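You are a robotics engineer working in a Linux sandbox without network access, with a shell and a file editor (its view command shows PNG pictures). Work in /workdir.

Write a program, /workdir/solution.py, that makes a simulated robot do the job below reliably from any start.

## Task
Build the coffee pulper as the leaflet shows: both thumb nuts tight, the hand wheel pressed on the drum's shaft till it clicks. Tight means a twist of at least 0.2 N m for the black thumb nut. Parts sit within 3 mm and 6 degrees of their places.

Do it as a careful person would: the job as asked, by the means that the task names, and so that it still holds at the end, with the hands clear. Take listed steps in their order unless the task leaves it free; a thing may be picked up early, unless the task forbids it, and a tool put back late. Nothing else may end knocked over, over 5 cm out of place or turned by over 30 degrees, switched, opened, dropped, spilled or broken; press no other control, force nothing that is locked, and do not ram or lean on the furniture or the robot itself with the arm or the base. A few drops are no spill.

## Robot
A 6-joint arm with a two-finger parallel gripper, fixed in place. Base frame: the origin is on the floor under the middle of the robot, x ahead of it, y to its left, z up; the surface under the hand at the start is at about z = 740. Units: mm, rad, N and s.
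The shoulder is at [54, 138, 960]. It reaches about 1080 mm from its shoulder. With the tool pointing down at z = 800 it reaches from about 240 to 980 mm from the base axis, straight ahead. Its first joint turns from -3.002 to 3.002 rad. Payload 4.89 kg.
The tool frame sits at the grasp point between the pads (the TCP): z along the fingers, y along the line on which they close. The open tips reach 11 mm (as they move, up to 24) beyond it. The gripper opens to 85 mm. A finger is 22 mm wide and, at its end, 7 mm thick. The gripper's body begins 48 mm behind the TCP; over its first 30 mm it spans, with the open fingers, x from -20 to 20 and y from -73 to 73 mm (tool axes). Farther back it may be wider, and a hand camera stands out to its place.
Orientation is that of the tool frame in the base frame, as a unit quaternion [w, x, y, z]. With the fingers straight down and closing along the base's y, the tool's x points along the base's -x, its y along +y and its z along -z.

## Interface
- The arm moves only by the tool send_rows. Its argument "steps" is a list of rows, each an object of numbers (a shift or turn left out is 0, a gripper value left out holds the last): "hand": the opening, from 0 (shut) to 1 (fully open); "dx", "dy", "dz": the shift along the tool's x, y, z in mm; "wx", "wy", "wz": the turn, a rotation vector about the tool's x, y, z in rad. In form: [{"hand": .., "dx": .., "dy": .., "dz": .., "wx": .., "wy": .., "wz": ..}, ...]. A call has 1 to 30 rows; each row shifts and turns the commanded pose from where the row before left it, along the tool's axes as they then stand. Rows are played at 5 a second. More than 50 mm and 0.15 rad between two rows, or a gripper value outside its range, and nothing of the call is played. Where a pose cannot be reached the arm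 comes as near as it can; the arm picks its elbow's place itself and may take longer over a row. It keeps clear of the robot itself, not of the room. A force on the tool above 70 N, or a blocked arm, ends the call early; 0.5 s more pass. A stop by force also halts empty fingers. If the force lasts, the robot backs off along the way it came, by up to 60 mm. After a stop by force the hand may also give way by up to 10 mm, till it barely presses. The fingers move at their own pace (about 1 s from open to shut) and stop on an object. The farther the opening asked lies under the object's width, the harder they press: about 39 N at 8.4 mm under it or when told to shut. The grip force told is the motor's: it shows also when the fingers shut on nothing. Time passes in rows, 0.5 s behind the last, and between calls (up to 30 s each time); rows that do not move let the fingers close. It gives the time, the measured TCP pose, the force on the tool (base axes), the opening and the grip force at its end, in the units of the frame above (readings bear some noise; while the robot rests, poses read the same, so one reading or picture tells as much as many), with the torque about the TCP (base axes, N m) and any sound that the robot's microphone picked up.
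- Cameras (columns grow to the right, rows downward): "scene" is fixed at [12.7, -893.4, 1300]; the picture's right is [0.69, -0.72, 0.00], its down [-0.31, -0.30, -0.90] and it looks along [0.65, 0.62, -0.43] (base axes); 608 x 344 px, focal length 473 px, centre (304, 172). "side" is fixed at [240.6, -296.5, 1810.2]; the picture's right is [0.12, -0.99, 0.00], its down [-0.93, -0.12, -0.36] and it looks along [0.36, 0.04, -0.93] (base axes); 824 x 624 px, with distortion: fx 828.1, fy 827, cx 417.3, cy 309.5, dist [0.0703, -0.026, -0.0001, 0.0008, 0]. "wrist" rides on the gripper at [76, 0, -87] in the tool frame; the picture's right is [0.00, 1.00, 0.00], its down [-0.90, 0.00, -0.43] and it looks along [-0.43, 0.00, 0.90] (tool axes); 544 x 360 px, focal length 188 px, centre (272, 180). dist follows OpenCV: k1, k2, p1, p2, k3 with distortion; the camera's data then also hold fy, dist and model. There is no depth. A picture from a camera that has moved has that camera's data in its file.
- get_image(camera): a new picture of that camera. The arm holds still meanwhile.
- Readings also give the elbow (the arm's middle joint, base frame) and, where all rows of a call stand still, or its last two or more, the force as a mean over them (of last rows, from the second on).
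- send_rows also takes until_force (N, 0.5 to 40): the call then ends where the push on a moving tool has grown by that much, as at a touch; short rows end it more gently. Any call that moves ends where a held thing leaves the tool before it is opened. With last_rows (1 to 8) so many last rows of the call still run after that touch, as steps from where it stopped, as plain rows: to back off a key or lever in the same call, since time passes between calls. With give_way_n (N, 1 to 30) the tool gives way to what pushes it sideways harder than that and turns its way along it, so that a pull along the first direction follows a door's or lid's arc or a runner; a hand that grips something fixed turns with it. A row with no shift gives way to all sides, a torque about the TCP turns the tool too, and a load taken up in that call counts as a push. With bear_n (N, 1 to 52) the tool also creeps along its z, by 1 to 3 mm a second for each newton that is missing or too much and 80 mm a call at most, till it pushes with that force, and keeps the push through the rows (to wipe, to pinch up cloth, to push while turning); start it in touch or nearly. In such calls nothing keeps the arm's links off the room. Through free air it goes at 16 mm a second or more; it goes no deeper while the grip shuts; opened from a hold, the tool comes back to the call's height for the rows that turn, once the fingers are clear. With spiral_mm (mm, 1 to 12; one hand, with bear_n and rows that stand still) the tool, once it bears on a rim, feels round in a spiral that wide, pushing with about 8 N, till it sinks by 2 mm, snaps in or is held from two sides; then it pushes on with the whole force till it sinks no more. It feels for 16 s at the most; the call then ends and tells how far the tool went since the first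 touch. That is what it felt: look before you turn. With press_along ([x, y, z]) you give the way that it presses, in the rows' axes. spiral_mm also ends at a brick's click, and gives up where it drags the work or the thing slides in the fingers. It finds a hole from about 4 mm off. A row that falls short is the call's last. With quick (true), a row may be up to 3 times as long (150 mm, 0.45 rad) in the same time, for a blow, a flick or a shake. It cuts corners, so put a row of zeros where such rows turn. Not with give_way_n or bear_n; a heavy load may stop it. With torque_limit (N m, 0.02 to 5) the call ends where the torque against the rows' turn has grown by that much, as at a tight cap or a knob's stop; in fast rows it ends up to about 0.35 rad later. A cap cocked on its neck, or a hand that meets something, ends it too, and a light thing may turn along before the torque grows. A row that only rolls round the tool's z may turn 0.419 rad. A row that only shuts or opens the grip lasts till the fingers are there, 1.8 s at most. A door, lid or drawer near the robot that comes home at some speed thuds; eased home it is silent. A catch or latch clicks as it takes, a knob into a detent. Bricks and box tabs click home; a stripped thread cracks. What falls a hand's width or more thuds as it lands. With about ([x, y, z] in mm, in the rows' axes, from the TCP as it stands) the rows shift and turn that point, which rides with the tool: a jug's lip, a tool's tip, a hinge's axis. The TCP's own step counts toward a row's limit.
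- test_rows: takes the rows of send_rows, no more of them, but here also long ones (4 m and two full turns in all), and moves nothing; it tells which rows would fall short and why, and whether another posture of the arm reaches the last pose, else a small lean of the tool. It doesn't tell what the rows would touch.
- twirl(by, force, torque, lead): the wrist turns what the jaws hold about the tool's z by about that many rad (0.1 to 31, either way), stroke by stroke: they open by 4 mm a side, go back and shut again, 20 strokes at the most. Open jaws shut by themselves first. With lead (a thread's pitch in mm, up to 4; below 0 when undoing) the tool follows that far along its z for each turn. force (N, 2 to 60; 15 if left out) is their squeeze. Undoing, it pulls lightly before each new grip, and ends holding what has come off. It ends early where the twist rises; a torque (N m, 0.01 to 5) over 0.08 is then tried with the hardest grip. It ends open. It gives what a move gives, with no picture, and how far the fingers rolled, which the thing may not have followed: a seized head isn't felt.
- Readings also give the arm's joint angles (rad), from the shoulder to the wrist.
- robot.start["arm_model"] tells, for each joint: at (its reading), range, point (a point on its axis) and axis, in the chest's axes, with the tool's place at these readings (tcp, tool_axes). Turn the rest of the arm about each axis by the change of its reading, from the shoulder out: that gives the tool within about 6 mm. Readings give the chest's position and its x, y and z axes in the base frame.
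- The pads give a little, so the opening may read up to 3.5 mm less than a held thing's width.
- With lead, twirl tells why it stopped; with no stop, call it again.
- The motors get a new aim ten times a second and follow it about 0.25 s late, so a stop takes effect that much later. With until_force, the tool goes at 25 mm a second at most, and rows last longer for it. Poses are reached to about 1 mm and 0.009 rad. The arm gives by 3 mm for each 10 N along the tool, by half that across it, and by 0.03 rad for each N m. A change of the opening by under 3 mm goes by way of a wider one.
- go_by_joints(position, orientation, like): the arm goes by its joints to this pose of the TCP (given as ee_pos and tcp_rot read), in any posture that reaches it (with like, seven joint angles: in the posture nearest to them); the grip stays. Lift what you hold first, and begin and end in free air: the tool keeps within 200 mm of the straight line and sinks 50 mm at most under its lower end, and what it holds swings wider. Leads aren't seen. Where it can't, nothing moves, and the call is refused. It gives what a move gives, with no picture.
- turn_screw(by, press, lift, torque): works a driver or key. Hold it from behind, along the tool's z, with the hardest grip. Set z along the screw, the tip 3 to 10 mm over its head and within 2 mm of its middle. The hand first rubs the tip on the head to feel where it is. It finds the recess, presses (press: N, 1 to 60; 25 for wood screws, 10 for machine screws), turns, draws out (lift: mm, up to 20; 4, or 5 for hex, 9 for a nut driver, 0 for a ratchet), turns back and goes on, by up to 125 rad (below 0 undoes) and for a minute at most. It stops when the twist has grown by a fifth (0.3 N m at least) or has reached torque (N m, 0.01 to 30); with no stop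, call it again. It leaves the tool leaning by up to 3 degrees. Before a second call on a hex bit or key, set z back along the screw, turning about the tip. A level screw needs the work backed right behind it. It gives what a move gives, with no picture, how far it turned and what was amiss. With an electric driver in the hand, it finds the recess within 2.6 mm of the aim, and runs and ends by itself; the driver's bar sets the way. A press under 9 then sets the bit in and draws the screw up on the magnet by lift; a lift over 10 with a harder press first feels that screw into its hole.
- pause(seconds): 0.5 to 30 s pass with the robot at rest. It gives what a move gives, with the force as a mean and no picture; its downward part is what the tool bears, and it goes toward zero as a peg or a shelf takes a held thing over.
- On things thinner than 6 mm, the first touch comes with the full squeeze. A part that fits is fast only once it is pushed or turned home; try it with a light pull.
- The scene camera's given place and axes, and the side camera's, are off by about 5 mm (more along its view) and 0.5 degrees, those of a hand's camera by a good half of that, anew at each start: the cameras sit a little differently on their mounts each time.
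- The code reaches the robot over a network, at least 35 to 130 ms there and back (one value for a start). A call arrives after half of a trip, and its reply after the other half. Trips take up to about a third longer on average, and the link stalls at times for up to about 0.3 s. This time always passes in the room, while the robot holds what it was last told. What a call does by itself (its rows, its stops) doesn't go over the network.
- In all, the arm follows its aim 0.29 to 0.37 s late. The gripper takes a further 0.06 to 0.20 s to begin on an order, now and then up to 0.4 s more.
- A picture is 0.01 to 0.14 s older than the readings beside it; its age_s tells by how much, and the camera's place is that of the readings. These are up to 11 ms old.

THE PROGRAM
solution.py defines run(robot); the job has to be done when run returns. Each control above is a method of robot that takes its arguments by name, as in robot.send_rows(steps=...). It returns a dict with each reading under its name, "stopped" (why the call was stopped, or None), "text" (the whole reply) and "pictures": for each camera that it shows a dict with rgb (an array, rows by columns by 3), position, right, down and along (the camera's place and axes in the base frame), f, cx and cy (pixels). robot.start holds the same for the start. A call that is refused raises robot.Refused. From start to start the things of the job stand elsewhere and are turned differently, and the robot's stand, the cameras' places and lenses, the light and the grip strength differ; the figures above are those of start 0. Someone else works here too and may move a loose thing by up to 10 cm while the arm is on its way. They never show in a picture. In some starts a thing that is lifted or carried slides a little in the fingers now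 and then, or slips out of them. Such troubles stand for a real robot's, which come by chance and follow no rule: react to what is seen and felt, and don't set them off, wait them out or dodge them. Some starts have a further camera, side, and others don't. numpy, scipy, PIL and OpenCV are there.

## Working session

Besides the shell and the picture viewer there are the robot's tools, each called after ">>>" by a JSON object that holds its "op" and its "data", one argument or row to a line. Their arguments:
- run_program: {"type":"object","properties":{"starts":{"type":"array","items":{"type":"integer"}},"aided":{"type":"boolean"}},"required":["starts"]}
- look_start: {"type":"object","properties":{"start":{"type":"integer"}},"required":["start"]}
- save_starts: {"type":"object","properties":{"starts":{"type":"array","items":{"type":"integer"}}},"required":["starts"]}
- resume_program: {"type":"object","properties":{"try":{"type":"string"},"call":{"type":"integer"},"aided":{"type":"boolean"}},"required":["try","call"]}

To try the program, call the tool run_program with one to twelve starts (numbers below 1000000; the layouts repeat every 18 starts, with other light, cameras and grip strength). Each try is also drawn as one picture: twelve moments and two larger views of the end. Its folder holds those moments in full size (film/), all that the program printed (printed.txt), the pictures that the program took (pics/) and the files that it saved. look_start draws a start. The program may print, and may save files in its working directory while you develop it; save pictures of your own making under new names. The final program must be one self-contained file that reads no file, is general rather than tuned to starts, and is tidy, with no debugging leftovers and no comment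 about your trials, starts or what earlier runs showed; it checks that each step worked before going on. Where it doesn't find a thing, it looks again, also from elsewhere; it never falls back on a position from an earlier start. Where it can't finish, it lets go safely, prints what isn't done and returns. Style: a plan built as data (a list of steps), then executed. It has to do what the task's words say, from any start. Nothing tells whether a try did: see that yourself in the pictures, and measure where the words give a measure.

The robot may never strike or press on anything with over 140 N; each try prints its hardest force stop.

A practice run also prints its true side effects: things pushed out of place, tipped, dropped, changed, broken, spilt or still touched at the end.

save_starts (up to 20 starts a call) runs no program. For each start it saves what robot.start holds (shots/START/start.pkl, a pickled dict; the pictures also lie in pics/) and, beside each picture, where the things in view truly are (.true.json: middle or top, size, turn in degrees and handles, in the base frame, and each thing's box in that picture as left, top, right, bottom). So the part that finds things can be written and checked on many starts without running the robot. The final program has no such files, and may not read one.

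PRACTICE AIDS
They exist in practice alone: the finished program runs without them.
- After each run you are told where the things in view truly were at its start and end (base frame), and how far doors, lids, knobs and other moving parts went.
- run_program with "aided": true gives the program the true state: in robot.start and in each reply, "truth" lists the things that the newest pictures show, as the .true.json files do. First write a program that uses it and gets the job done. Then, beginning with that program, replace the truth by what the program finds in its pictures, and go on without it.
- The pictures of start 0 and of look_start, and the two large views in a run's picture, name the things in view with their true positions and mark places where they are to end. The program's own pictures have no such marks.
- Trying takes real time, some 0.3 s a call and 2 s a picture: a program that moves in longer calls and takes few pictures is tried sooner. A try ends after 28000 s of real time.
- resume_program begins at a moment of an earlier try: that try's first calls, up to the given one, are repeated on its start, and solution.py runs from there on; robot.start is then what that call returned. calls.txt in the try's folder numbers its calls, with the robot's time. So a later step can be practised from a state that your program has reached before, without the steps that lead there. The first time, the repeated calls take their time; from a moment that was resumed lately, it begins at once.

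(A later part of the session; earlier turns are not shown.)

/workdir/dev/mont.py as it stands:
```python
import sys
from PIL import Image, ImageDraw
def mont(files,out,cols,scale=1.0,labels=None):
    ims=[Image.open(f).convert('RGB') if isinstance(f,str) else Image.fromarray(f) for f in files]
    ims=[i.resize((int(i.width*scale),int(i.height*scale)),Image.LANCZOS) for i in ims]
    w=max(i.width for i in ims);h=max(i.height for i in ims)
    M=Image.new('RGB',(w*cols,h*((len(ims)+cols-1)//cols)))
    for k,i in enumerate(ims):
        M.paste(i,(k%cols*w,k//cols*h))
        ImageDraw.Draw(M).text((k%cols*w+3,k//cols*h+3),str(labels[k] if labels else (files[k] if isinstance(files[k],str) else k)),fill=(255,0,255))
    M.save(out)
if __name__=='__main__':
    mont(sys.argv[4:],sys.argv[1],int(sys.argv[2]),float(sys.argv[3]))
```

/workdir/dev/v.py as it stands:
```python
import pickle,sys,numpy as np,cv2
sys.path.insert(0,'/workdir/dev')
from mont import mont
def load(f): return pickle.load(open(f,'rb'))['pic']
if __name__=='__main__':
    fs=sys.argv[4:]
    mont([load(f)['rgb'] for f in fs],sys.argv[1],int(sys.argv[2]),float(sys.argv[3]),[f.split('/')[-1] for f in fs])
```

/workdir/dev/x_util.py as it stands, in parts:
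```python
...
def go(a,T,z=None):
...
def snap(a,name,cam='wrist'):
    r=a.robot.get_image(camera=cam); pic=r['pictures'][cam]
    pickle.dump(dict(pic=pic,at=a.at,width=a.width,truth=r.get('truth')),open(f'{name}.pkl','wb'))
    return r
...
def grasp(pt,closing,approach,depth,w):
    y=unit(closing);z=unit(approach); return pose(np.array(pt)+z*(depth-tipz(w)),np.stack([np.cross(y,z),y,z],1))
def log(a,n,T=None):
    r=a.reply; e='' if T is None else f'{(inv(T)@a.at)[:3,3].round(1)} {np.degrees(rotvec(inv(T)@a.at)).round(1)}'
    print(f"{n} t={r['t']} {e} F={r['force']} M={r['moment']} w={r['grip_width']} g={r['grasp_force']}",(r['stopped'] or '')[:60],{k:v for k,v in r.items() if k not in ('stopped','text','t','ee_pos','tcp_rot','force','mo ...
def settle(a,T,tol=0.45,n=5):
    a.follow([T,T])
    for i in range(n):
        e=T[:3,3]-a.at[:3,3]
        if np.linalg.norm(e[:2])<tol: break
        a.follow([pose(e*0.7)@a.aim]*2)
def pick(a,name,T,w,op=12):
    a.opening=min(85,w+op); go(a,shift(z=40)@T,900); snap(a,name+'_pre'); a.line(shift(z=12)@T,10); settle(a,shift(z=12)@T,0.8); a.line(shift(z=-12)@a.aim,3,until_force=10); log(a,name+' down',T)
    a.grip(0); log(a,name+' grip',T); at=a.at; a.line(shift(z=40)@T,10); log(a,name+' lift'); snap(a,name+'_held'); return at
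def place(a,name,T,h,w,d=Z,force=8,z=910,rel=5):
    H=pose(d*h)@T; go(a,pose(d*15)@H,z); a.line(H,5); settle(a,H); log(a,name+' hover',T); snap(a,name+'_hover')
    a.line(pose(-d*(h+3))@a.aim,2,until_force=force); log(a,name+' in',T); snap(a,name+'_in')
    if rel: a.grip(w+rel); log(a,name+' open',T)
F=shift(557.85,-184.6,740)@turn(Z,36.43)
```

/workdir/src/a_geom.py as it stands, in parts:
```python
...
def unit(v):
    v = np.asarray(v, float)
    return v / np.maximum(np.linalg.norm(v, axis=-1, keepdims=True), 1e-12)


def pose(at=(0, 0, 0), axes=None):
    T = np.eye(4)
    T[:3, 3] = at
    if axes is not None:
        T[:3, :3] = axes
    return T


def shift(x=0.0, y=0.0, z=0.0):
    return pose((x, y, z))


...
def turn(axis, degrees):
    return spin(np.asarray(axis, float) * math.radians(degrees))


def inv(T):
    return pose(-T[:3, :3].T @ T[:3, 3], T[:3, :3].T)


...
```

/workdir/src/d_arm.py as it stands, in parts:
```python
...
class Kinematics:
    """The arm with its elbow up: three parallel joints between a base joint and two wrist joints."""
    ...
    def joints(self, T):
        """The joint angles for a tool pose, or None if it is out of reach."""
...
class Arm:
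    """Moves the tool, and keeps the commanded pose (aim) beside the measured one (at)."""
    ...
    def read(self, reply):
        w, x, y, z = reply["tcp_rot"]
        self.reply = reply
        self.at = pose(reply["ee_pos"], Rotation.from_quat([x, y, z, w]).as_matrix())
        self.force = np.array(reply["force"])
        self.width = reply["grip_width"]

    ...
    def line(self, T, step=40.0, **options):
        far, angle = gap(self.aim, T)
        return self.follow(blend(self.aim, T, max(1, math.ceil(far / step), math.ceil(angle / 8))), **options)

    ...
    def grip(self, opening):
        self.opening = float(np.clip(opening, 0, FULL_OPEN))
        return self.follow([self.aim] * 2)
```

```bash
cd /workdir; grep -E '^nut|^\[|^stopped' runs/008_start0/printed.txt | cut -c1-300; tail -30 runs/008_start0/calls.txt | head -30 | tr '\n' ';'
```

```text
nut0 down t=110.0 [-0.2  0.3 -0.4] [-0.1  0.  -0.1] F=[-0.1, -0.1, -0.1] M=[-0.03, 0.01, -0.03] w=40.2 g=0.1  
nut0 grip t=112.0 [-0.1  0.4 -0.5] [-0.1  0.  -0.1] F=[0.4, -0.2, 0.0] M=[-0.01, 0.02, -0.03] w=26.2 g=39.2  {'mean force': [0.12, 0.08, 0.14]}
nut0 lift t=113.5  F=[-0.3, -0.3, -0.8] M=[0.03, 0.0, 0.0] w=26.2 g=38.7  
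nut0 hover t=122.5 [  0.1   0.  -17.5] [-0.1  0.  -0.1] F=[0.4, -0.4, 0.2] M=[0.0, 0.01, 0.03] w=26.2 g=39.2  
nut0 in t=125.4 [ 0.3 -0.5 -6. ] [ 0.   0.  -0.1] F=[-2.1, -0.3, 0.0] M=[-0.01, 0.0, -0.01] w=26.2 g=39.3 stopped in row 11: the force on the tool changed by as much  
nut0 twirl t=190.4 [-0.4 -0.4 -4.1] [ -0.5  -0.5 179.8] F=[0.9, -0.1, 0.3] M=[0.01, -0.02, 0.02] w=39.3 g=0.0  {'mean force': [0.21, -0.27, 0.05], 'fingers rolled': 18.85, 'strokes': 7}
[{'name': 'black thumb nut', 'centre': [517.0, -452.0, 752.0], 'size': [27.0, 26.0, 24.0], 'yaw': 144.0, 'tilt': 0, 'foot_top_z': [740.0, 764.0]}, {'name': 'black thumb nut', 'centre': [599.0, -127.0, 847.0], 'size': [27.0, 26.0, 24.0], 'yaw': 35.0, 'tilt': 0, 'foot_top_z': [835.0, 859.0]}]
nut0 twirl t=253.7 [ 0.4 -0.3 -1.7] [  0.9   0.2 179.2] F=[0.9, 0.3, 0.3] M=[-0.03, -0.02, 0.0] w=38.7 g=0.0  {'mean force': [0.07, -0.07, -0.04], 'fingers rolled': 15.708, 'strokes': 6}
[{'name': 'black thumb nut', 'centre': [517.0, -452.0, 752.0], 'size': [27.0, 26.0, 24.0], 'yaw': 144.0, 'tilt': 0, 'foot_top_z': [740.0, 764.0]}, {'name': 'black thumb nut', 'centre': [599.0, -127.0, 844.0], 'size': [27.0, 26.0, 24.0], 'yaw': -143.0, 'tilt': 0, 'foot_top_z': [832.0, 856.0]}]
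nut0 twirl t=288.5 [ 0.4 -0.1 -1.3] [ 0.2  0.3 30. ] F=[0.3, 0.2, -0.5] M=[-0.01, -0.03, -0.01] w=38.7 g=0.1 the twist at the wrist rose to the torque asked for {'mean force': [0.08, -0.07, -0.03], 'fingers rolled': 3.543, 'strokes': 4}
stopped: the twist at the wrist rose to the torque asked for
[{'name': 'black thumb nut', 'centre': [517.0, -452.0, 752.0], 'size': [27.0, 26.0, 24.0], 'yaw': 144.0, 'tilt': 0, 'foot_top_z': [740.0, 764.0]}, {'name': 'black thumb nut', 'centre': [599.0, -127.0, 844.0], 'size': [27.0, 26.0, 24.0], 'yaw': 5.0, 'tilt': 0, 'foot_top_z': [832.0, 856.0]}]
nut1 down t=298.6 [-0.7  0.3  0.4] [-0.1  0.   0.2] F=[-0.1, 0.9, -0.1] M=[0.01, 0.01, 0.03] w=39.9 g=0.0  
nut1 grip t=300.1 [-0.7  0.3  0.4] [-0.1  0.   0.2] F=[1.1, -0.5, 0.0] M=[0.04, 0.03, 0.02] w=25.5 g=38.4  {'mean force': [0.1, 0.03, -0.03]}
nut1 lift t=301.8  F=[-0.3, -0.1, 0.2] M=[0.0, -0.02, -0.01] w=25.5 g=38.6  
nut1 hover t=307.5 [ -0.3   0.2 -18. ] [-0.1  0.   0.2] F=[-0.2, 0.2, -0.2] M=[0.02, 0.01, -0.01] w=25.5 g=38.6  {'mean force': [-0.15, 0.06, -0.32]}
nut1 in t=310.3 [-0.4 -0.4 -6. ] [-0.1  0.   0.2] F=[0.7, -1.2, 0.4] M=[0.03, 0.03, 0.0] w=25.5 g=38.2 stopped in row 10: the force on the tool changed by as much  
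nut1 twirl t=375.9 [ 0.5 -0.3 -3.1] [  -1.5    0.9 -170.2] F=[0.3, 0.0, 0.0] M=[0.0, 0.01, -0.01] w=38.6 g=0.0  {'mean force': [-0.01, 0.11, 0.04], 'fingers rolled': 19.024, 'strokes': 7}
[{'name': 'black thumb nut', 'centre': [491.0, -207.0, 847.0], 'size': [27.0, 26.0, 24.0], 'yaw': 135.0, 'tilt': 0, 'foot_top_z': [835.0, 859.0]}, {'name': 'black thumb nut', 'centre': [599.0, -128.0, 844.0], 'size': [27.0, 26.0, 24.0], 'yaw': 5.0, 'tilt': 0, 'foot_top_z': [832.0, 856.0]}]
nut1 twirl t=439.6 [ 0.7 -0.6 -2.4] [  -1.5   -0.5 -170.2] F=[0.4, -0.3, 0.7] M=[0.0, 0.0, 0.0] w=38.6 g=0.0  {'mean force': [-0.06, -0.32, -0.3], 'fingers rolled': 15.708, 'strokes': 6}
[{'name': 'black thumb nut', 'centre': [491.0, -207.0, 844.0], 'size': [27.0, 26.0, 24.0], 'yaw': -46.0, 'tilt': 0, 'foot_top_z': [832.0, 856.0]}, {'name': 'black thumb nut', 'centre': [599.0, -128.0, 844.0], 'size': [27.0, 26.0, 24.0], 'yaw': 5.0, 'tilt': 0, 'foot_top_z': [832.0, 856.0]}]
nut1 twirl t=474.6 [ 0.4 -0.5 -2.4] [ 0.   1.  27.3] F=[0.6, -1.0, 0.2] M=[0.0, -0.01, -0.01] w=38.6 g=0.1 the twist at the wrist rose to the torque asked for {'mean force': [0.11, -0.01, -0.17], 'fingers rolled': 3.159, 'strokes': 4}
stopped: the twist at the wrist rose to the torque asked for
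[{'name': 'black thumb nut', 'centre': [491.0, -207.0, 844.0], 'size': [27.0, 26.0, 24.0], 'yaw': 116.0, 'tilt': 0, 'foot_top_z': [832.0, 856.0]}, {'name': 'black thumb nut', 'centre': [599.0, -128.0, 844.0], 'size': [27.0, 26.0, 24.0], 'yaw': 5.0, 'tilt': 0, 'foot_top_z': [832.0, 856.0]}]
89 288.5 s twirl;90 288.6 s get_image;91 288.8 s get_image;92 290.5 s send_rows;93 293.4 s send_rows;94 293.5 s get_image;95 294.8 s send_rows;96 295.9 s send_rows;97 297.1 s send_rows;98 298.6 s send_rows;99 300.1 s send_rows;100 301.8 s send_rows;101 301.9 s get_image;102 304.9 s send_rows;103 306.4 s send_rows;104 307.5 s send_rows;105 307.6 s get_image;106 310.3 s send_rows;107 310.4 s get_image;108 375.9 s twirl;109 376.0 s get_image;110 376.1 s get_image;111 439.6 s twirl;112 439.7 s get_image;113 439.8 s get_image;114 474.6 s twirl;115 474.7 s get_image;116 474.8 s get_image;117 476.5 s send_rows;118 476.7 s get_image;
```

View /workdir/runs/008_start0/film.png

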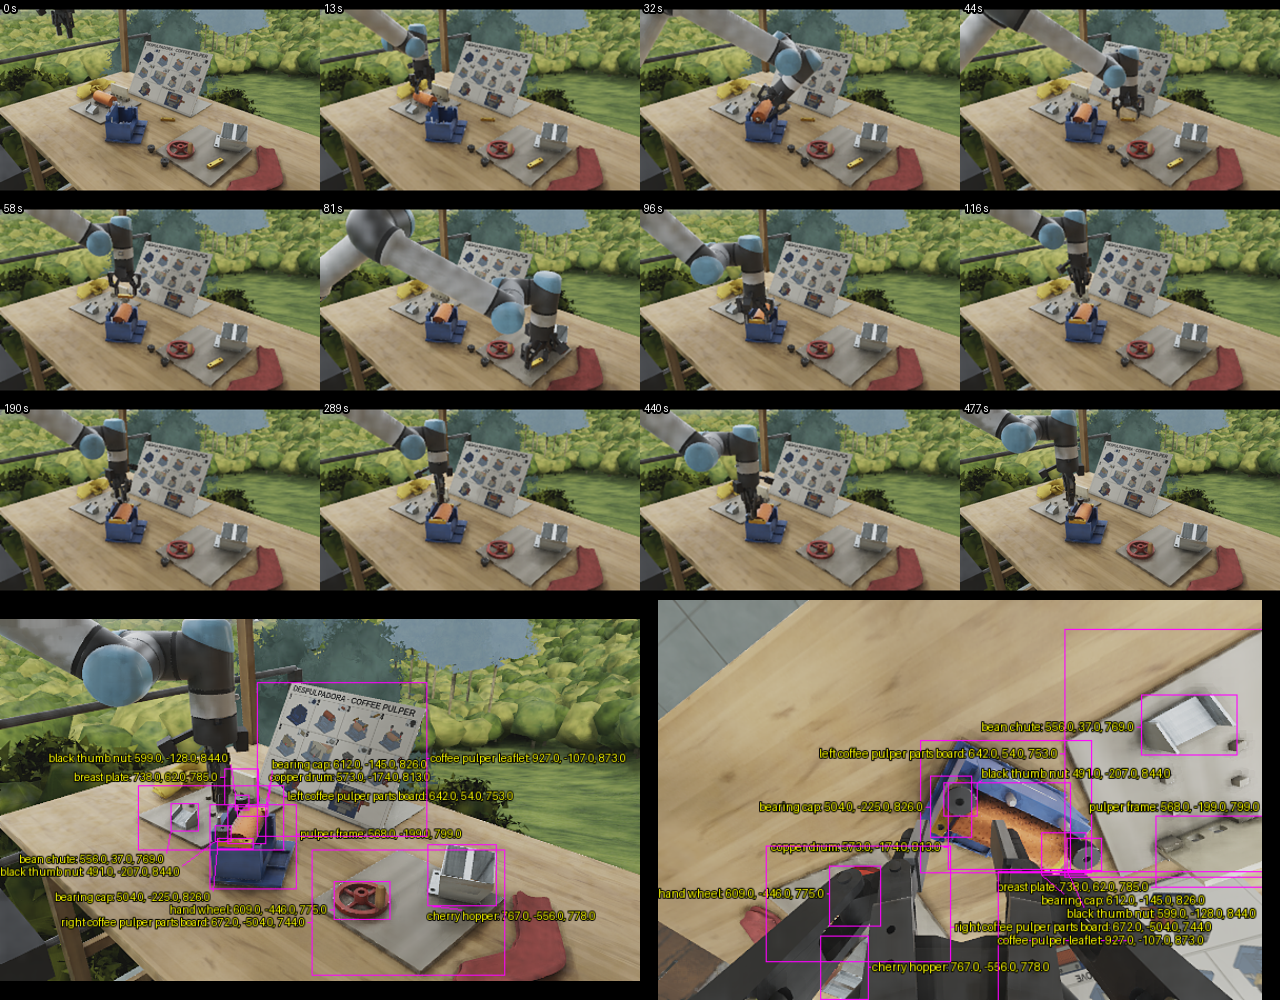

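```bash
cd /workdir
cat src/a_geom.py src/d_arm.py dev/x_util.py > solution.py; cat >> solution.py <<'E'

def tr(robot,n): print([(t['name'],t['centre'],t['yaw'],t['tilt']) for t in robot.get_image(camera='side').get('truth') if n in t['name']])
def run(robot):
    a=Arm(robot); a.opening=a.width
    P=shift(738.02,62.25,749)@turn(Z,-85.38); G=grasp([0,0,72],Y,-Z,12,10)
    at=pick(a,'plate',P@G,10,14); G[:3,3]+=((inv(P)@at)[:3,3]-G[:3,3])*[1,0,1]
    T=F@shift(0,-39.5,32)@G; place(a,'plate',T,56,10,z=960); a.line(shift(z=50)@T,10); tr(robot,'plate')
    P=shift(555.5,37.49,749)@turn(Z,-85.45); G=grasp([0,0,12],X,-Z,0,56)
    if a.kin.joints(P@G) is None or a.kin.joints(F@shift(0,-66,9)@G) is None: G=grasp([0,0,12],-X,-Z,0,56)
    G=G@shift(); G=shift(y=-6)@G
    at=pick(a,'chute',P@G,56,12); G[:3,3]+=((inv(P)@at)[:3,3]-G[:3,3])*[0,1,1]
    T=F@shift(0,-66,9)@turn(X,0)@G; 
    a.grip(68); a.line(shift(z=-40)@a.aim,10) if False else None
E
python - <<'E'
import re
s=open('/workdir/solution.py').read()
s=s[:s.index("    P=shift(555.5")]
s+='''    P=shift(555.5,37.49,749)@turn(Z,-85.45); ap=np.array([0,math.sin(0.35),-math.cos(0.35)]); G=grasp([0,0,14],-X,ap,0,56)
    if a.kin.joints(P@G) is None or a.kin.joints(F@shift(0,-66,9)@G) is None: G=grasp([0,0,14],X,ap,0,56)
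    at=pick(a,'chute',P@G,56,12); G[:3,3]+=((inv(P)@at)[:3,3]-G[:3,3])*[0,1,1]
    T=F@shift(0,-66,9)@G; place(a,'chute',T,14,56,z=930); a.line(T@shift(z=-60),10); tr(robot,'chute')
    P=shift(764.14,-550.16,749)@turn(Z,23.74); G=grasp([0,-15,58],Y,-Z,14,12)
    if a.kin.joints(P@G) is None or a.kin.joints(F@shift(0,0,104)@G) is None: G=grasp([0,-15,58],-Y,-Z,14,12)
    at=pick(a,'hopper',P@G,12,16); G[:3,3]+=((inv(P)@at)[:3,3]-G[:3,3])*[1,0,1]
    T=F@shift(0,0,104)@G; place(a,'hopper',T,20,12,z=980,rel=10); a.line(shift(z=50)@T,10); tr(robot,'hopper'); snap(a,'hopper_out')
    P=shift(609.22,-444.64,749)@turn(Z,-92.69); G=grasp([0,0,20],unit([1,1,0]),-Z,11,26)
    if a.kin.joints(P@G) is None or a.kin.joints(P@turn(Z,56)@G) is None: G=grasp([0,0,20],-unit([1,1,0]),-Z,11,26)
    go(a,shift(z=100)@P@G,980); at=pick(a,'wheel',P@G,26,10); P=P@turn(Z,56); place(a,'wheeldown',P@G,5,26,z=800,rel=10); a.line(shift(z=70)@a.aim,10); tr(robot,'wheel')
    e=math.radians(27); ap=np.array([math.cos(e),0,-math.sin(e)]); G=grasp([43,0,34],Y,ap,12,18)
    if G[2,0]<0: G=grasp([43,0,34],-Y,ap,12,18)
    a.opening=36; go(a,P@G@shift(z=-50),900); snap(a,'wheel2_pre'); a.line(P@G,4,until_force=10); log(a,'w2 down',P@G); a.grip(0); log(a,'w2 grip',P@G); a.line(shift(z=40)@a.aim,10); log(a,'w2 lift'); snap(a,'wheel2_held'); tr(robot,'wheel')
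    T=F@shift(86,0,74)@turn(Y,90)@G; d=F[:3,0]; H=pose(d*28)@T
    go(a,pose(d*15)@H,1000); a.line(H,5); settle(a,H); log(a,'w hover',T); snap(a,'wheel_hover'); tr(robot,'wheel')
    for k in range(16):
        a.line(pose(-d*2)@a.aim,1); print((inv(F)@a.at@inv(G))[:3,3].round(1),(a.force@F[:3,:3]).round(1),end=' '); log(a,'')
        if np.linalg.norm(a.force)>30: break
    snap(a,'wheel_in'); tr(robot,'wheel'); tr(robot,'drum')
'''
open('/workdir/solution.py','w').write(s)
E
tail -22 solution.py | cut -c1-120
```

```text
    at=pick(a,'plate',P@G,10,14); G[:3,3]+=((inv(P)@at)[:3,3]-G[:3,3])*[1,0,1]
    T=F@shift(0,-39.5,32)@G; place(a,'plate',T,56,10,z=960); a.line(shift(z=50)@T,10); tr(robot,'plate')
    P=shift(555.5,37.49,749)@turn(Z,-85.45); ap=np.array([0,math.sin(0.35),-math.cos(0.35)]); G=grasp([0,0,14],-X,ap,0,5
    if a.kin.joints(P@G) is None or a.kin.joints(F@shift(0,-66,9)@G) is None: G=grasp([0,0,14],X,ap,0,56)
    at=pick(a,'chute',P@G,56,12); G[:3,3]+=((inv(P)@at)[:3,3]-G[:3,3])*[0,1,1]
    T=F@shift(0,-66,9)@G; place(a,'chute',T,14,56,z=930); a.line(T@shift(z=-60),10); tr(robot,'chute')
    P=shift(764.14,-550.16,749)@turn(Z,23.74); G=grasp([0,-15,58],Y,-Z,14,12)
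    if a.kin.joints(P@G) is None or a.kin.joints(F@shift(0,0,104)@G) is None: G=grasp([0,-15,58],-Y,-Z,14,12)
    at=pick(a,'hopper',P@G,12,16); G[:3,3]+=((inv(P)@at)[:3,3]-G[:3,3])*[1,0,1]
    T=F@shift(0,0,104)@G; place(a,'hopper',T,20,12,z=980,rel=10); a.line(shift(z=50)@T,10); tr(robot,'hopper'); snap(a,'
    P=shift(609.22,-444.64,749)@turn(Z,-92.69); G=grasp([0,0,20],unit([1,1,0]),-Z,11,26)
    if a.kin.joints(P@G) is None or a.kin.joints(P@turn(Z,56)@G) is None: G=grasp([0,0,20],-unit([1,1,0]),-Z,11,26)
    go(a,shift(z=100)@P@G,980); at=pick(a,'wheel',P@G,26,10); P=P@turn(Z,56); place(a,'wheeldown',P@G,5,26,z=800,rel=10)
    e=math.radians(27); ap=np.array([math.cos(e),0,-math.sin(e)]); G=grasp([43,0,34],Y,ap,12,18)
    if G[2,0]<0: G=grasp([43,0,34],-Y,ap,12,18)
    a.opening=36; go(a,P@G@shift(z=-50),900); snap(a,'wheel2_pre'); a.line(P@G,4,until_force=10); log(a,'w2 down',P@G); 
    T=F@shift(86,0,74)@turn(Y,90)@G; d=F[:3,0]; H=pose(d*28)@T
    go(a,pose(d*15)@H,1000); a.line(H,5); settle(a,H); log(a,'w hover',T); snap(a,'wheel_hover'); tr(robot,'wheel')
    for k in range(16):
        a.line(pose(-d*2)@a.aim,1); print((inv(F)@a.at@inv(G))[:3,3].round(1),(a.force@F[:3,:3]).round(1),end=' '); log(
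        if np.linalg.norm(a.force)>30: break
    snap(a,'wheel_in'); tr(robot,'wheel'); tr(robot,'drum')
```

>>> {"op": "resume_program", "data": {
  "try": "007_start0",
  "call": 62,
  "aided": true
}}

```text
start 0: the program ran to its end; ended at 282 s after 120 calls; force stops 0; side effects: none; picture: runs/009_start0/film.png
truly, at the start (base frame, mm): pulper frame middle [569.0, -200.0, 799.0], turned 36.0 degrees; copper drum middle [651.0, 49.0, 777.0], turned -175.0 degrees; breast plate middle [738.0, 62.0, 785.0], turned -85.0 degrees; bean chute middle [556.0, 37.0, 769.0], turned -85.0 degrees; bearing cap middle [750.0, -260.0, 746.0], turned 38.0 degrees; bearing cap middle [627.0, -578.0, 755.0], turned -102.0 degrees; cherry hopper middle [767.0, -556.0, 778.0], turned 24.0 degrees; black thumb nut middle [517.0, -452.0, 752.0], turned 144.0 degrees; black thumb nut middle [539.0, -366.0, 752.0], turned 42.0 degrees; hand wheel middle [609.0, -446.0, 775.0], turned -93.0 degrees; left coffee pulper parts board middle [642.0, 54.0, 753.0], turned -85.0 degrees; yellow face cloth middle [706.0, 263.0, 760.0], its own corners [[608.0, 277.0, 743.0], [685.0, 205.0, 743.0], [879.0, 282.0, 743.0], [675.0, 373.0, 745.0]], 34% lying open
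truly, at the end (base frame, mm): pulper frame middle [569.0, -200.0, 799.0], turned 36.0 degrees; copper drum middle [573.0, -174.0, 813.0], turned 126.0 degrees; breast plate middle [582.0, -216.0, 808.0], turned 36.0 degrees; bean chute middle [602.0, -244.0, 776.0], turned 37.0 degrees; bearing cap middle [612.0, -145.0, 826.0], turned -144.0 degrees; bearing cap middle [504.0, -225.0, 826.0], turned -144.0 degrees; cherry hopper middle [772.0, -560.0, 778.0], turned 27.0 degrees; black thumb nut middle [517.0, -452.0, 752.0], turned 144.0 degrees; black thumb nut middle [539.0, -366.0, 752.0], turned 42.0 degrees; hand wheel middle [612.0, -443.0, 775.0], turned -33.0 degrees; left coffee pulper parts board middle [642.0, 54.0, 753.0], turned -85.0 degrees; coffee pulper leaflet middle [927.0, -107.0, 873.0], turned -88.0 degrees; yellow face cloth middle [706.0, 263.0, 760.0], its own corners [[608.0, 277.0, 743.0], [685.0, 205.0, 743.0], [879.0, 282.0, 743.0], [675.0, 373.0, 745.0]], 34% lying open; right coffee pulper parts board middle [672.0, -504.0, 744.0], turned -93.0 degrees
12, 0.0]}
[('hand wheel', [610.0, -447.0, 775.0], -36.0, 0)]
unreachable [ 599.31661085 -437.26092966  811.20234287]
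w2 down t=249.3 [ 15.9  -0.6 -25.9] [ 29.2 -11.6 -46.8] F=[-0.8, 0.0, -0.7] M=[0.02, -0.01, -0.03] w=35.9 g=0.1 stopped in row 13: the force on the tool changed by as much  
w2 grip t=251.0 [ 16.6  -0.4 -25.1] [ 29.4 -11.9 -46.8] F=[-0.1, 0.4, 0.1] M=[0.02, -0.04, 0.01] w=0.1 g=29.8  {'mean force': [-0.13, -0.38, 1.08]}
w2 lift t=252.6  F=[-0.4, 0.6, 0.0] M=[0.01, 0.01, 0.02] w=0.1 g=29.2  
[('hand wheel', [612.0, -443.0, 775.0], -33.0, 0)]
w hover t=260.6 [ 25.4   0.  -11.3] [-0.1 -0.2 -0. ] F=[0.7, 0.4, -0.4] M=[0.02, 0.02, 0.02] w=0.1 g=28.7  {'mean force': [0.19, 0.12, 0.0]}
[('hand wheel', [612.0, -443.0, 775.0], -33.0, 0)]
[112.8   0.   72.6] [ 0.4 -0.   0.1]  t=262.1  F=[0.3, 0.2, 0.1] M=[-0.01, 0.01, -0.01] w=0.1 g=28.8  
[110.8  -0.5  73.9] [ 0.1 -0.6 -0.2]  t=263.4  F=[0.4, -0.4, -0.2] M=[-0.03, 0.01, 0.01] w=0.1 g=29.3  
[107.9   0.4  73.7] [ 0.6 -0.4 -0.1]  t=264.7  F=[0.7, 0.0, -0.1] M=[-0.06, 0.03, -0.01] w=0.1 g=28.8  
[1.056e+02 1.000e-01 7.380e+01] [-0.3 -0.1 -1.1]  t=266.0  F=[-0.2, -0.3, -1.1] M=[0.01, 0.03, 0.03] w=0.1 g=29.7  
[ 1.037e+02 -1.000e-01  7.370e+01] [-0.5 -0.2 -0.7]  t=267.4  F=[-0.3, -0.5, -0.7] M=[-0.01, -0.02, 0.01] w=0.1 g=29.5  
[101.8   0.3  72.9] [ 0.4  0.5 -0.1]  t=268.7  F=[0.0, 0.6, -0.1] M=[-0.01, -0.01, -0.03] w=0.1 g=29.0  
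[100.7  -0.   72.8] [-0.4 -0.6  0.3]  t=270.0  F=[0.0, -0.7, 0.3] M=[0.03, 0.0, 0.01] w=0.1 g=29.4  
[97.6 -0.3 73.2] [-0.8 -0.4  0.3]  t=271.3  F=[-0.4, -0.8, 0.3] M=[-0.01, -0.01, 0.0] w=0.1 g=29.2  
[95.9 -0.4 73.3] [ 0.5  0.3 -0.4]  t=272.6  F=[0.2, 0.5, -0.4] M=[0.0, 0.0, 0.04] w=0.1 g=29.5  
[95.  -0.4 73.3] [-0.6  1.   0. ]  t=273.9  F=[-1.1, 0.4, 0.0] M=[-0.02, 0.0, 0.02] w=0.1 g=29.4  
[92.5 -0.8 74.3] [ 0.6 -0.2 -0.5]  t=275.2  F=[0.6, 0.2, -0.5] M=[-0.03, -0.03, -0.01] w=0.1 g=28.6  
[89.7 -1.1 73.9] [0.6 0.  0.4]  t=276.5  F=[0.5, 0.4, 0.4] M=[0.02, -0.01, 0.01] w=0.1 g=29.0  
[87.4 -0.5 73.9] [ 0.9 -0.7 -0.5]  t=277.9  F=[1.1, 0.0, -0.5] M=[0.02, 0.01, 0.0] w=0.1 g=30.1  
[85.5  0.3 73.9] [-0.3  0.7  0.6]  t=279.2  F=[-0.7, 0.4, 0.6] M=[0.01, 0.01, 0.0] w=0.1 g=29.4  
[83.7 -1.1 73.9] [-0.7 -0.1 -0.5]  t=280.5  F=[-0.5, -0.5, -0.5] M=[0.01, 0.02, 0.02] w=0.1 g=29.7  
[82.5 -1.2 73.8] [0.  0.  0.1]  t=281.8  F=[0.0, 0.0, 0.1] M=[-0.02, -0.03, 0.0] w=0.1 g=29.1  
[('hand wheel', [612.0, -443.0, 775.0], -33.0, 0)]
[('copper drum', [573.0, -174.0, 813.0], 126.0, 90)]
```

```bash
cd /workdir; head -42 runs/009_start0/printed.txt | cut -c1-230; cd runs/009_start0; python ../../dev/v.py ../../dev/m.png 3 0.9 plate_held.pkl plate_in.pkl chute_pre.pkl chute_hover.pkl chute_in.pkl hopper_pre.pkl hopper_held.pkl hopper_hover.pkl wheel_held.pkl
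```

```text
plate down t=108.7 [ 0.4 -0.3 -0.1] [ 0.1  0.1 -0. ] F=[-0.5, -0.5, -0.8] M=[-0.03, 0.02, -0.01] w=23.8 g=0.1  
plate grip t=110.4 [ 0.4 -0.3 -0.2] [ 0.1  0.1 -0. ] F=[-0.2, 0.3, -0.6] M=[-0.01, -0.01, 0.02] w=10.2 g=39.2  {'mean force': [0.05, -0.05, -0.03]}
plate lift t=111.9  F=[-0.2, 0.0, -2.7] M=[0.0, -0.01, 0.0] w=10.2 g=38.5  
plate hover t=120.3 [ -0.1   0.1 -56. ] [-0.1  0.1 -0.2] F=[0.8, -0.2, -1.3] M=[0.0, 0.0, -0.03] w=10.2 g=39.6  
plate in t=127.3 [ 0.   1.  -0.4] [ 0.1  0.1 -0. ] F=[0.3, 0.8, -2.1] M=[-0.02, -0.01, 0.0] w=10.2 g=38.6 stopped in row 30: the force on the tool changed by as much  
plate open t=128.7 [ 0.   1.  -0.6] [ 0.1  0.1 -0. ] F=[-0.2, 0.4, -0.1] M=[-0.03, -0.02, 0.01] w=15.6 g=0.0  {'mean force': [0.27, 0.05, -0.65]}
[('breast plate', [582.0, -216.0, 808.0], 36.0, 0)]
chute down t=141.3 [ 0.5 -0.   0.4] [ 0.3 -0.1 -0.1] F=[-0.8, -0.4, 0.3] M=[0.04, 0.01, 0.04] w=68.3 g=0.1  
chute grip t=143.1 [ 0.5 -0.   0.2] [ 0.3  0.  -0.1] F=[-0.8, -0.5, 0.1] M=[-0.04, 0.04, -0.01] w=55.8 g=37.5  {'mean force': [-0.16, 0.01, 0.09]}
chute lift t=144.6  F=[0.2, -0.4, -0.9] M=[-0.01, -0.01, -0.01] w=55.8 g=37.9  
chute hover t=158.0 [  3.4   0.  -13.9] [ 0.  -0.6 -0.1] F=[4.1, -14.9, 14.2] M=[-0.04, 0.06, 0.11] w=55.8 g=37.8  
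chute in t=160.5 [ 0.9  0.2 -2. ] [ 0.1 -0.4 -0.1] F=[1.3, -0.9, 0.9] M=[-0.06, 0.0, 0.0] w=55.8 g=37.1 stopped in row 9: the force on the tool changed by as much a 
chute open t=161.9 [ 0.8  0.1 -2.1] [ 0.1 -0.4 -0.1] F=[-0.9, 0.4, -0.8] M=[-0.02, 0.01, -0.02] w=61.3 g=0.0  {'mean force': [0.05, 0.03, 0.09]}
[('bean chute', [602.0, -244.0, 776.0], 37.0, 42)]
unreachable [ 770.17880398 -563.89072637  857.2       ]
hopper down t=175.2 [ -1.1  -1.1 -13.2] [0.4 0.2 0.1] F=[-1.3, 0.9, 1.3] M=[-0.01, -0.03, 0.01] w=28.1 g=0.0 stopped in row 4: the force on the tool changed by as much a 
hopper grip t=176.7 [ -0.7  -0.3 -13.5] [-0.   0.2  0.1] F=[0.5, -0.7, 2.8] M=[0.0, -0.02, -0.02] w=0.0 g=30.4  {'mean force': [0.2, 0.02, 2.9]}
hopper lift t=178.1  F=[-0.3, -0.1, -0.2] M=[-0.03, 0.04, 0.03] w=0.0 g=30.5  
unreachable [ 567.28576112 -196.27892635  960.7       ]
hopper hover t=204.3 [ -0.3   0.9 -19.3] [-0.7 -0.4  0.1] F=[-0.5, 0.1, -0.4] M=[0.03, 0.01, -0.05] w=0.0 g=30.4  
hopper in t=207.6 [-0.4  0.5  2.9] [-0.7 -0.4  0.1] F=[0.3, 0.5, -0.3] M=[-0.01, 0.01, 0.03] w=0.0 g=30.5  
hopper open t=209.2 [-0.4  0.5  2.9] [-0.7 -0.4 -0.4] F=[-0.1, 0.1, 0.9] M=[0.05, 0.02, -0.02] w=21.8 g=0.2  {'mean force': [-0.09, 0.13, 0.22]}
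[('cherry hopper', [772.0, -560.0, 778.0], 27.0, 0)]
wheel down t=228.8 [ 1.4  0.1 -0.2] [ 0.5  0.4 -0.3] F=[-0.3, 0.1, 0.2] M=[-0.03, 0.01, 0.0] w=36.0 g=0.0  
wheel grip t=230.3 [ 1.4  0.  -0.3] [ 0.5  0.4 -0.3] F=[-0.2, 1.4, 0.5] M=[-0.01, -0.04, 0.0] w=25.9 g=38.9  {'mean force': [-0.11, 0.28, 0.05]}
wheel lift t=231.8  F=[0.6, 0.0, -1.2] M=[0.02, 0.0, -0.02] w=25.9 g=38.7  
wheeldown hover t=240.2 [ 0.3  0.2 -5.2] [ 0.3  0.5 -0.5] F=[0.7, -0.4, -1.1] M=[-0.02, 0.01, -0.01] w=25.9 g=38.8  
wheeldown in t=241.9 [0.2 0.1 0.1] [ 0.4  0.4 -0.5] F=[-0.7, 1.1, 4.8] M=[0.12, -0.1, 0.0] w=25.9 g=38.5  
wheeldown open t=243.7 [0.3 0.1 0.1] [ 0.3  0.3 -0.5] F=[0.0, -0.3, 0.5] M=[-0.01, 0.0, 0.02] w=36.0 g=0.2  {'mean force': [0.41, 0.12, 0.0]}
[('hand wheel', [610.0, -447.0, 775.0], -36.0, 0)]
unreachable [ 599.31661085 -437.26092966  811.20234287]
w2 down t=249.3 [ 15.9  -0.6 -25.9] [ 29.2 -11.6 -46.8] F=[-0.8, 0.0, -0.7] M=[0.02, -0.01, -0.03] w=35.9 g=0.1 stopped in row 13: the force on the tool changed by as much  
w2 grip t=251.0 [ 16.6  -0.4 -25.1] [ 29.4 -11.9 -46.8] F=[-0.1, 0.4, 0.1] M=[0.02, -0.04, 0.01] w=0.1 g=29.8  {'mean force': [-0.13, -0.38, 1.08]}
w2 lift t=252.6  F=[-0.4, 0.6, 0.0] M=[0.01, 0.01, 0.02] w=0.1 g=29.2  
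[('hand wheel', [612.0, -443.0, 775.0], -33.0, 0)]
w hover t=260.6 [ 25.4   0.  -11.3] [-0.1 -0.2 -0. ] F=[0.7, 0.4, -0.4] M=[0.02, 0.02, 0.02] w=0.1 g=28.7  {'mean force': [0.19, 0.12, 0.0]}
[('hand wheel', [612.0, -443.0, 775.0], -33.0, 0)]
[112.8   0.   72.6] [ 0.4 -0.   0.1]  t=262.1  F=[0.3, 0.2, 0.1] M=[-0.01, 0.01, -0.01] w=0.1 g=28.8  
[110.8  -0.5  73.9] [ 0.1 -0.6 -0.2]  t=263.4  F=[0.4, -0.4, -0.2] M=[-0.03, 0.01, 0.01] w=0.1 g=29.3  
[107.9   0.4  73.7] [ 0.6 -0.4 -0.1]  t=264.7  F=[0.7, 0.0, -0.1] M=[-0.06, 0.03, -0.01] w=0.1 g=28.8  
[1.056e+02 1.000e-01 7.380e+01] [-0.3 -0.1 -1.1]  t=266.0  F=[-0.2, -0.3, -1.1] M=[0.01, 0.03, 0.03] w=0.1 g=29.7  
[ 1.037e+02 -1.000e-01  7.370e+01] [-0.5 -0.2 -0.7]  t=267.4  F=[-0.3, -0.5, -0.7] M=[-0.01, -0.02, 0.01] w=0.1 g=29.5  
```

View /workdir/dev/m.png

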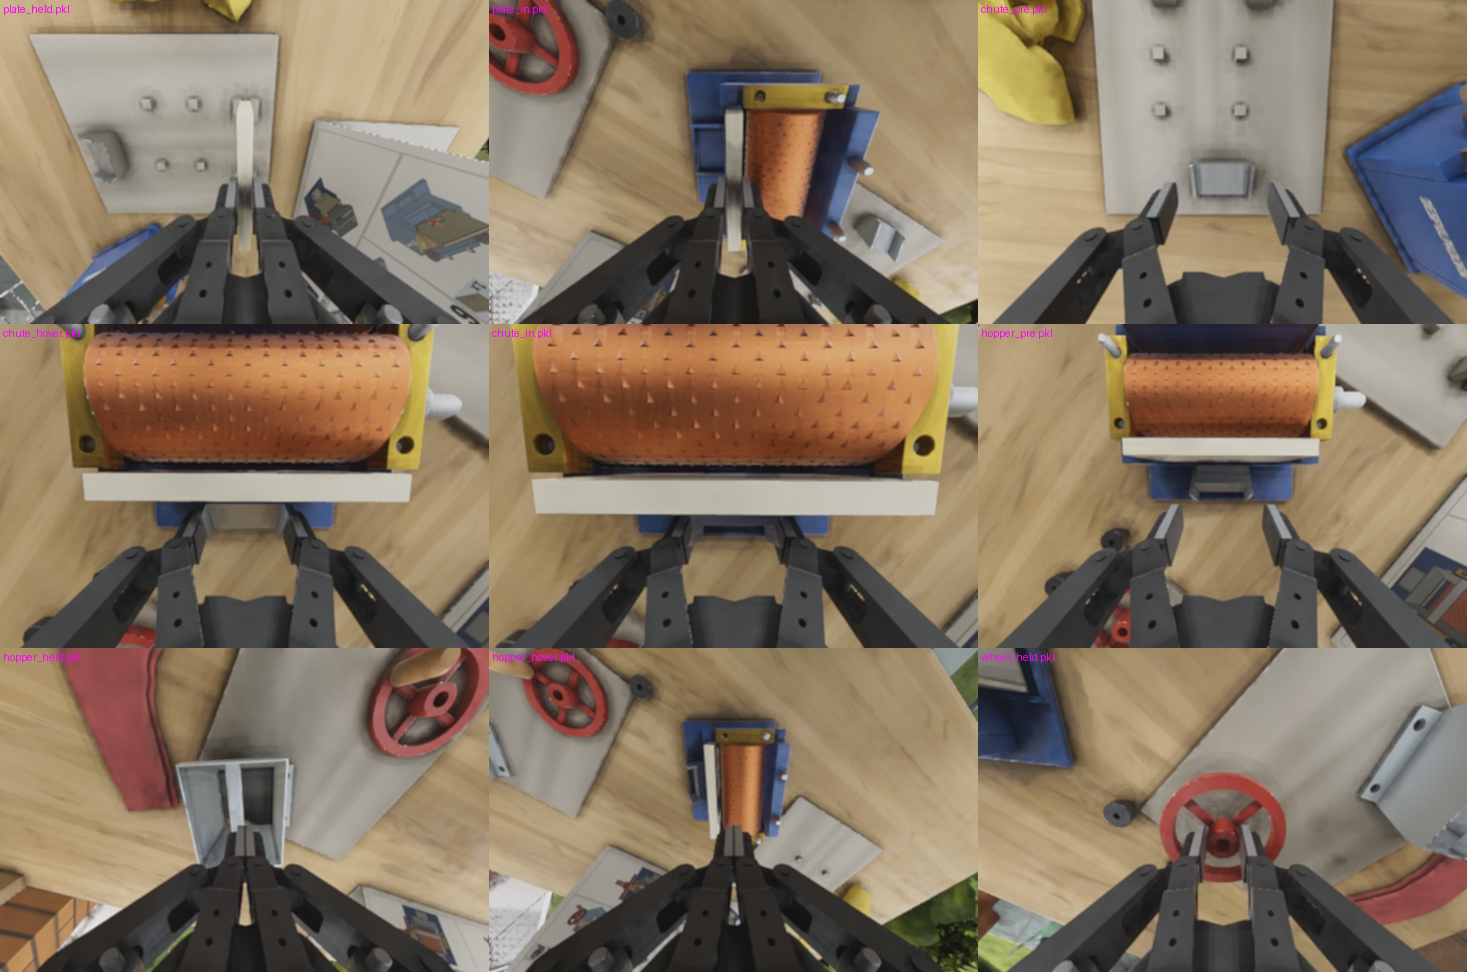

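```bash
cd /workdir && cat > /tmp/t.py <<'E'
exec(open('src/a_geom.py').read()+open('src/d_arm.py').read()+open('dev/x_util.py').read())
st=pickle.load(open('shots/0/start.pkl','rb')); k=Kinematics(st)
print(st['arm_model']['range'])
e=math.radians(27); ap=np.array([math.cos(e),0,-math.sin(e)]); G=grasp([43,0,34],Y,ap,12,18)
if G[2,0]<0: G=grasp([43,0,34],-Y,ap,12,18)
for yaw in range(-180,180,15):
    q=k.joints(shift(609.22,-444.64,749)@turn(Z,yaw)@G); print(yaw,None if q is None else q.round(2))
T=F@shift(86,0,74)@turn(Y,90)@G; print(k.joints(T),k.joints(shift(z=150)@T))
P=shift(764.14,-550.16,749)@turn(Z,23.74)
for s in (1,-1):
    G=grasp([0,-15,58],s*Y,-Z,14,12); print([k.joints(shift(z=h)@P@G) for h in (0,40,80,160)],k.joints(F@shift(0,0,104)@G))
E
python /tmp/t.py
```

```text
[[-2.96706, 2.96706], [-1.65806, 1.95477], [0.0, 0.0], [0.03491, 2.86234], [-1.15192, 4.76475], [-2.96706, 2.96706], [-3.05433, 3.05433]]
-180 [-0.7   1.3   0.51  0.83  2.18 -0.37]
-165 [-0.66  1.17  0.8   1.1   2.36 -0.54]
-150 [-0.63  1.05  1.08  1.47  2.52 -0.8 ]
-135 [-0.61  0.98  1.34  1.99  2.64 -1.21]
-120 [-0.61  0.99  1.51  2.67  2.66 -1.76]
-105 [-0.63  1.02  1.6   3.23  2.55 -2.27]
-90 [-0.67  1.03  1.68  3.59  2.35 -2.62]
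-75 [-0.73  1.03  1.76  3.81  2.08 -2.85]
-60 None
-45 None
-30 None
-15 [-1.07  0.99  1.86  3.79  0.87  2.7 ]
0 [-1.12  0.97  1.83  3.5   0.64  2.39]
15 [-1.14  0.91  1.78  3.    0.5   1.92]
30 [-1.15  0.86  1.66  2.33  0.48  1.36]
45 [-1.13  0.9   1.44  1.75  0.58  0.9 ]
60 [-1.1   0.99  1.19  1.36  0.73  0.61]
75 [-1.06  1.1   0.93  1.08  0.9   0.42]
90 [-1.01  1.22  0.67  0.86  1.08  0.28]
105 [-0.96  1.37  0.36  0.65  1.26  0.16]
120 None
135 None
150 None
165 None
[-0.26069825  0.71846713  1.55101427  1.9615639   1.93338515  2.30174932] [-0.26069825  0.53534143  1.42187205  1.64929597  1.93338515  2.30174932]
[array([-0.81933637,  1.2669316 ,  0.37502903,  1.64196063,  1.57079633,
       -1.23387754]), array([-0.81933637,  1.26008195,  0.28685307,  1.54693502,  1.57079633,
       -1.23387754]), None, None] [-0.61921321  0.24005743  1.9221178   2.16217523  1.57079633 -1.25523666]
[array([-0.81933637,  1.2669316 ,  0.37502903,  1.64196063,  1.57079633,
        1.90771512]), array([-0.81933637,  1.26008195,  0.28685307,  1.54693502,  1.57079633,
        1.90771512]), None, None] [-0.61921321  0.24005743  1.9221178   2.16217523  1.57079633  1.88635599]
```

```bash
cd /workdir && cat src/a_geom.py src/d_arm.py dev/x_util.py > solution.py; cat >> solution.py <<'E'

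def tr(robot,n): print([(t['name'],t['centre'],t['yaw'],t['tilt']) for t in robot.get_image(camera='side').get('truth') if n in t['name']])
def run(robot):
    a=Arm(robot); a.opening=a.width
    P=shift(609.22,-444.64,749)@turn(Z,-92.69); G=grasp([0,0,20],unit([1,1,0]),-Z,11,26)
    if a.kin.joints(P@G) is None or a.kin.joints(P@turn(Z,92.69)@G) is None: G=grasp([0,0,20],-unit([1,1,0]),-Z,11,26)
    go(a,shift(z=100)@P@G,930); at=pick(a,'wheel',P@G,26,10); G[:3,3]=(inv(P)@at)[:3,3]; P=P@turn(Z,92.69); place(a,'wheeldown',P@G,5,26,z=800,rel=10); a.line(shift(z=70)@a.aim,10); tr(robot,'wheel')
    e=math.radians(28); ap=np.array([math.cos(e),0,-math.sin(e)]); G=grasp([43,0,34],Y,ap,12,18)
    if G[2,0]<0: G=grasp([43,0,34],-Y,ap,12,18)
    a.opening=36; assert go(a,P@G@shift(z=-50),900); snap(a,'wheel2_pre'); a.line(P@G,4,until_force=10); log(a,'w2 down',P@G); a.grip(0); log(a,'w2 grip',P@G); G=inv(P)@a.at; a.line(shift(z=40)@a.aim,10); log(a,'w2 lift'); snap(a,'wheel2_held'); tr(robot,'wheel')
    T=F@shift(86,0,74)@turn(Y,90)@G; d=F[:3,0]; H=pose(d*28)@T
    assert go(a,pose(d*15)@H,1000); a.line(H,5); settle(a,H); log(a,'w hover',T); snap(a,'wheel_hover'); tr(robot,'wheel')
    for k in range(22):
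        a.line(pose(-d*2)@a.aim,1); print((inv(F)@a.at@inv(G))[:3,3].round(1),(a.force@F[:3,:3]).round(1),end=' '); log(a,'')
        if k>12: tr(robot,'wheel')
        if np.linalg.norm(a.force)>30: break
    snap(a,'wheel_in'); tr(robot,'wheel'); tr(robot,'drum')
E
```

```text
(no output)
```

>>> {"op": "resume_program", "data": {
  "try": "007_start0",
  "call": 62,
  "aided": true
}}

```text
start 0: the program ran to its end; ended at 186 s after 71 calls; force stops 0; side effects: pulper wheel is still touched; picture: runs/010_start0/film.png
truly, at the start (base frame, mm): pulper frame middle [569.0, -200.0, 799.0], turned 36.0 degrees; copper drum middle [651.0, 49.0, 777.0], turned -175.0 degrees; breast plate middle [738.0, 62.0, 785.0], turned -85.0 degrees; bean chute middle [556.0, 37.0, 769.0], turned -85.0 degrees; bearing cap middle [750.0, -260.0, 746.0], turned 38.0 degrees; bearing cap middle [627.0, -578.0, 755.0], turned -102.0 degrees; cherry hopper middle [767.0, -556.0, 778.0], turned 24.0 degrees; black thumb nut middle [517.0, -452.0, 752.0], turned 144.0 degrees; black thumb nut middle [539.0, -366.0, 752.0], turned 42.0 degrees; hand wheel middle [609.0, -446.0, 775.0], turned -93.0 degrees; left coffee pulper parts board middle [642.0, 54.0, 753.0], turned -85.0 degrees; yellow face cloth middle [706.0, 263.0, 760.0], its own corners [[608.0, 277.0, 743.0], [685.0, 205.0, 743.0], [879.0, 282.0, 743.0], [675.0, 373.0, 745.0]], 34% lying open
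truly, at the end (base frame, mm): pulper frame middle [564.0, -203.0, 799.0], turned 37.0 degrees; copper drum middle [566.0, -179.0, 814.0], turned 127.0 degrees; breast plate middle [738.0, 62.0, 785.0], turned -85.0 degrees; bean chute middle [556.0, 37.0, 769.0], turned -85.0 degrees; bearing cap middle [607.0, -149.0, 826.0], turned -143.0 degrees; bearing cap middle [500.0, -229.0, 826.0], turned -143.0 degrees; cherry hopper middle [767.0, -556.0, 778.0], turned 24.0 degrees; black thumb nut middle [517.0, -452.0, 752.0], turned 144.0 degrees; black thumb nut middle [539.0, -366.0, 752.0], turned 42.0 degrees; hand wheel middle [642.0, -122.0, 813.0], turned 18.0 degrees; left coffee pulper parts board middle [642.0, 54.0, 753.0], turned -85.0 degrees; coffee pulper leaflet middle [927.0, -107.0, 873.0], turned -88.0 degrees; yellow face cloth middle [706.0, 263.0, 760.0], its own corners [[608.0, 277.0, 743.0], [685.0, 205.0, 743.0], [879.0, 282.0, 743.0], [675.0, 373.0, 745.0]], 34% lying open; right coffee pulper parts board middle [672.0, -504.0, 744.0], turned -93.0 degrees
  t=161.1  F=[0.4, -0.4, -1.3] M=[-0.02, -0.01, -0.03] w=18.0 g=38.7  
[104.4  -0.8  74.1] [ 0.1 -0.3 -1.6]  t=162.4  F=[0.3, -0.2, -1.6] M=[0.04, -0.03, 0.03] w=18.0 g=38.9  
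[102.1  -0.9  74.8] [-1.3  0.5 -1.4]  t=163.8  F=[-1.3, -0.4, -1.4] M=[0.04, -0.04, -0.05] w=18.0 g=38.9  
[99.8 -0.1 74.1] [ 0.1  0.5 -1.7]  t=165.1  F=[-0.2, 0.5, -1.7] M=[0.01, -0.02, 0.01] w=18.0 g=38.8  
[98.  -0.2 74.4] [ 0.3 -0.5 -2.8]  t=166.4  F=[0.5, -0.2, -2.8] M=[0.06, -0.06, 0.02] w=18.0 g=38.8  
[96.1 -0.3 74.6] [ 0.5  0.9 -3.2]  t=167.7  F=[-0.1, 1.0, -3.2] M=[0.08, -0.07, 0.02] w=18.0 g=38.6  
[94.2 -0.6 74.1] [ 0.   0.4 -3.5]  t=169.0  F=[-0.2, 0.3, -3.5] M=[0.06, -0.11, 0.02] w=18.0 g=38.4  
[92.7 -0.1 74.5] [ 0.9  0.6 -4.2]  t=170.3  F=[0.4, 1.0, -4.2] M=[0.07, -0.06, 0.0] w=18.0 g=38.4  
[90.8 -0.3 74.4] [ 1.1  0.4 -3.9]  t=171.6  F=[0.6, 1.0, -3.9] M=[0.05, -0.09, 0.0] w=18.0 g=38.7  
[88.4 -0.6 74.1] [ 0.6 -0.6 -3.3]  t=172.9  F=[0.8, -0.1, -3.3] M=[0.05, -0.11, 0.04] w=18.0 g=39.2  
[86.6 -0.8 74.2] [ 0.7 -0.  -3.3]  t=174.3  F=[0.6, 0.4, -3.3] M=[0.01, -0.12, -0.02] w=18.0 g=38.7  
[('hand wheel', [649.0, -118.0, 813.0], -98.0, 90)]
[85.2 -0.1 74.1] [ 5.5  0.2 -4.8]  t=175.7  F=[4.3, 3.4, -4.8] M=[0.1, -0.17, -0.05] w=18.0 g=38.7  {'heard': 'snap'}
[('hand wheel', [648.0, -118.0, 813.0], 4.0, 90)]
[85.2 -0.3 74.2] [ 8.7  0.3 -5.5]  t=177.2  F=[6.8, 5.4, -5.5] M=[0.05, -0.09, -0.06] w=18.0 g=38.9  
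[('hand wheel', [648.0, -118.0, 813.0], 2.0, 90)]
[85.2 -0.  74.2] [16.7 -1.9 -7.5]  t=178.6  F=[14.6, 8.4, -7.5] M=[0.09, -0.04, -0.01] w=18.0 g=38.8  
[('hand wheel', [647.0, -118.0, 813.0], 10.0, 90)]
[84.9  0.1 74.1] [25.1 -1.5 -8.5]  t=180.1  F=[21.1, 13.7, -8.5] M=[0.16, -0.17, 0.0] w=18.0 g=38.8  
[('hand wheel', [647.0, -118.0, 813.0], 14.0, 90)]
[83.7  0.2 74.2] [24.1 -0.7 -8.7]  t=181.5  F=[19.8, 13.8, -8.7] M=[0.22, -0.3, -0.01] w=18.0 g=39.6  
[('hand wheel', [647.0, -119.0, 813.0], 20.0, 90)]
[81.6 -0.1 74.1] [25.2  1.  -8.9]  t=182.9  F=[19.7, 15.8, -8.9] M=[0.16, -0.25, -0.05] w=18.0 g=39.1  
[('hand wheel', [645.0, -120.0, 813.0], 27.0, 90)]
[79.3 -0.1 74.1] [ 24.8   0.5 -10.1]  t=184.4  F=[19.7, 15.1, -10.1] M=[0.27, -0.32, 0.02] w=18.0 g=38.7  
[('hand wheel', [644.0, -121.0, 813.0], 25.0, 90)]
[77.5  0.2 74.1] [24.6  1.  -7.8]  t=185.8  F=[19.2, 15.4, -7.8] M=[0.05, -0.14, -0.11] w=18.0 g=38.8  
[('hand wheel', [642.0, -122.0, 813.0], 17.0, 90)]
[('hand wheel', [642.0, -122.0, 813.0], 17.0, 90)]
[('copper drum', [566.0, -179.0, 814.0], 127.0, 90)]
```

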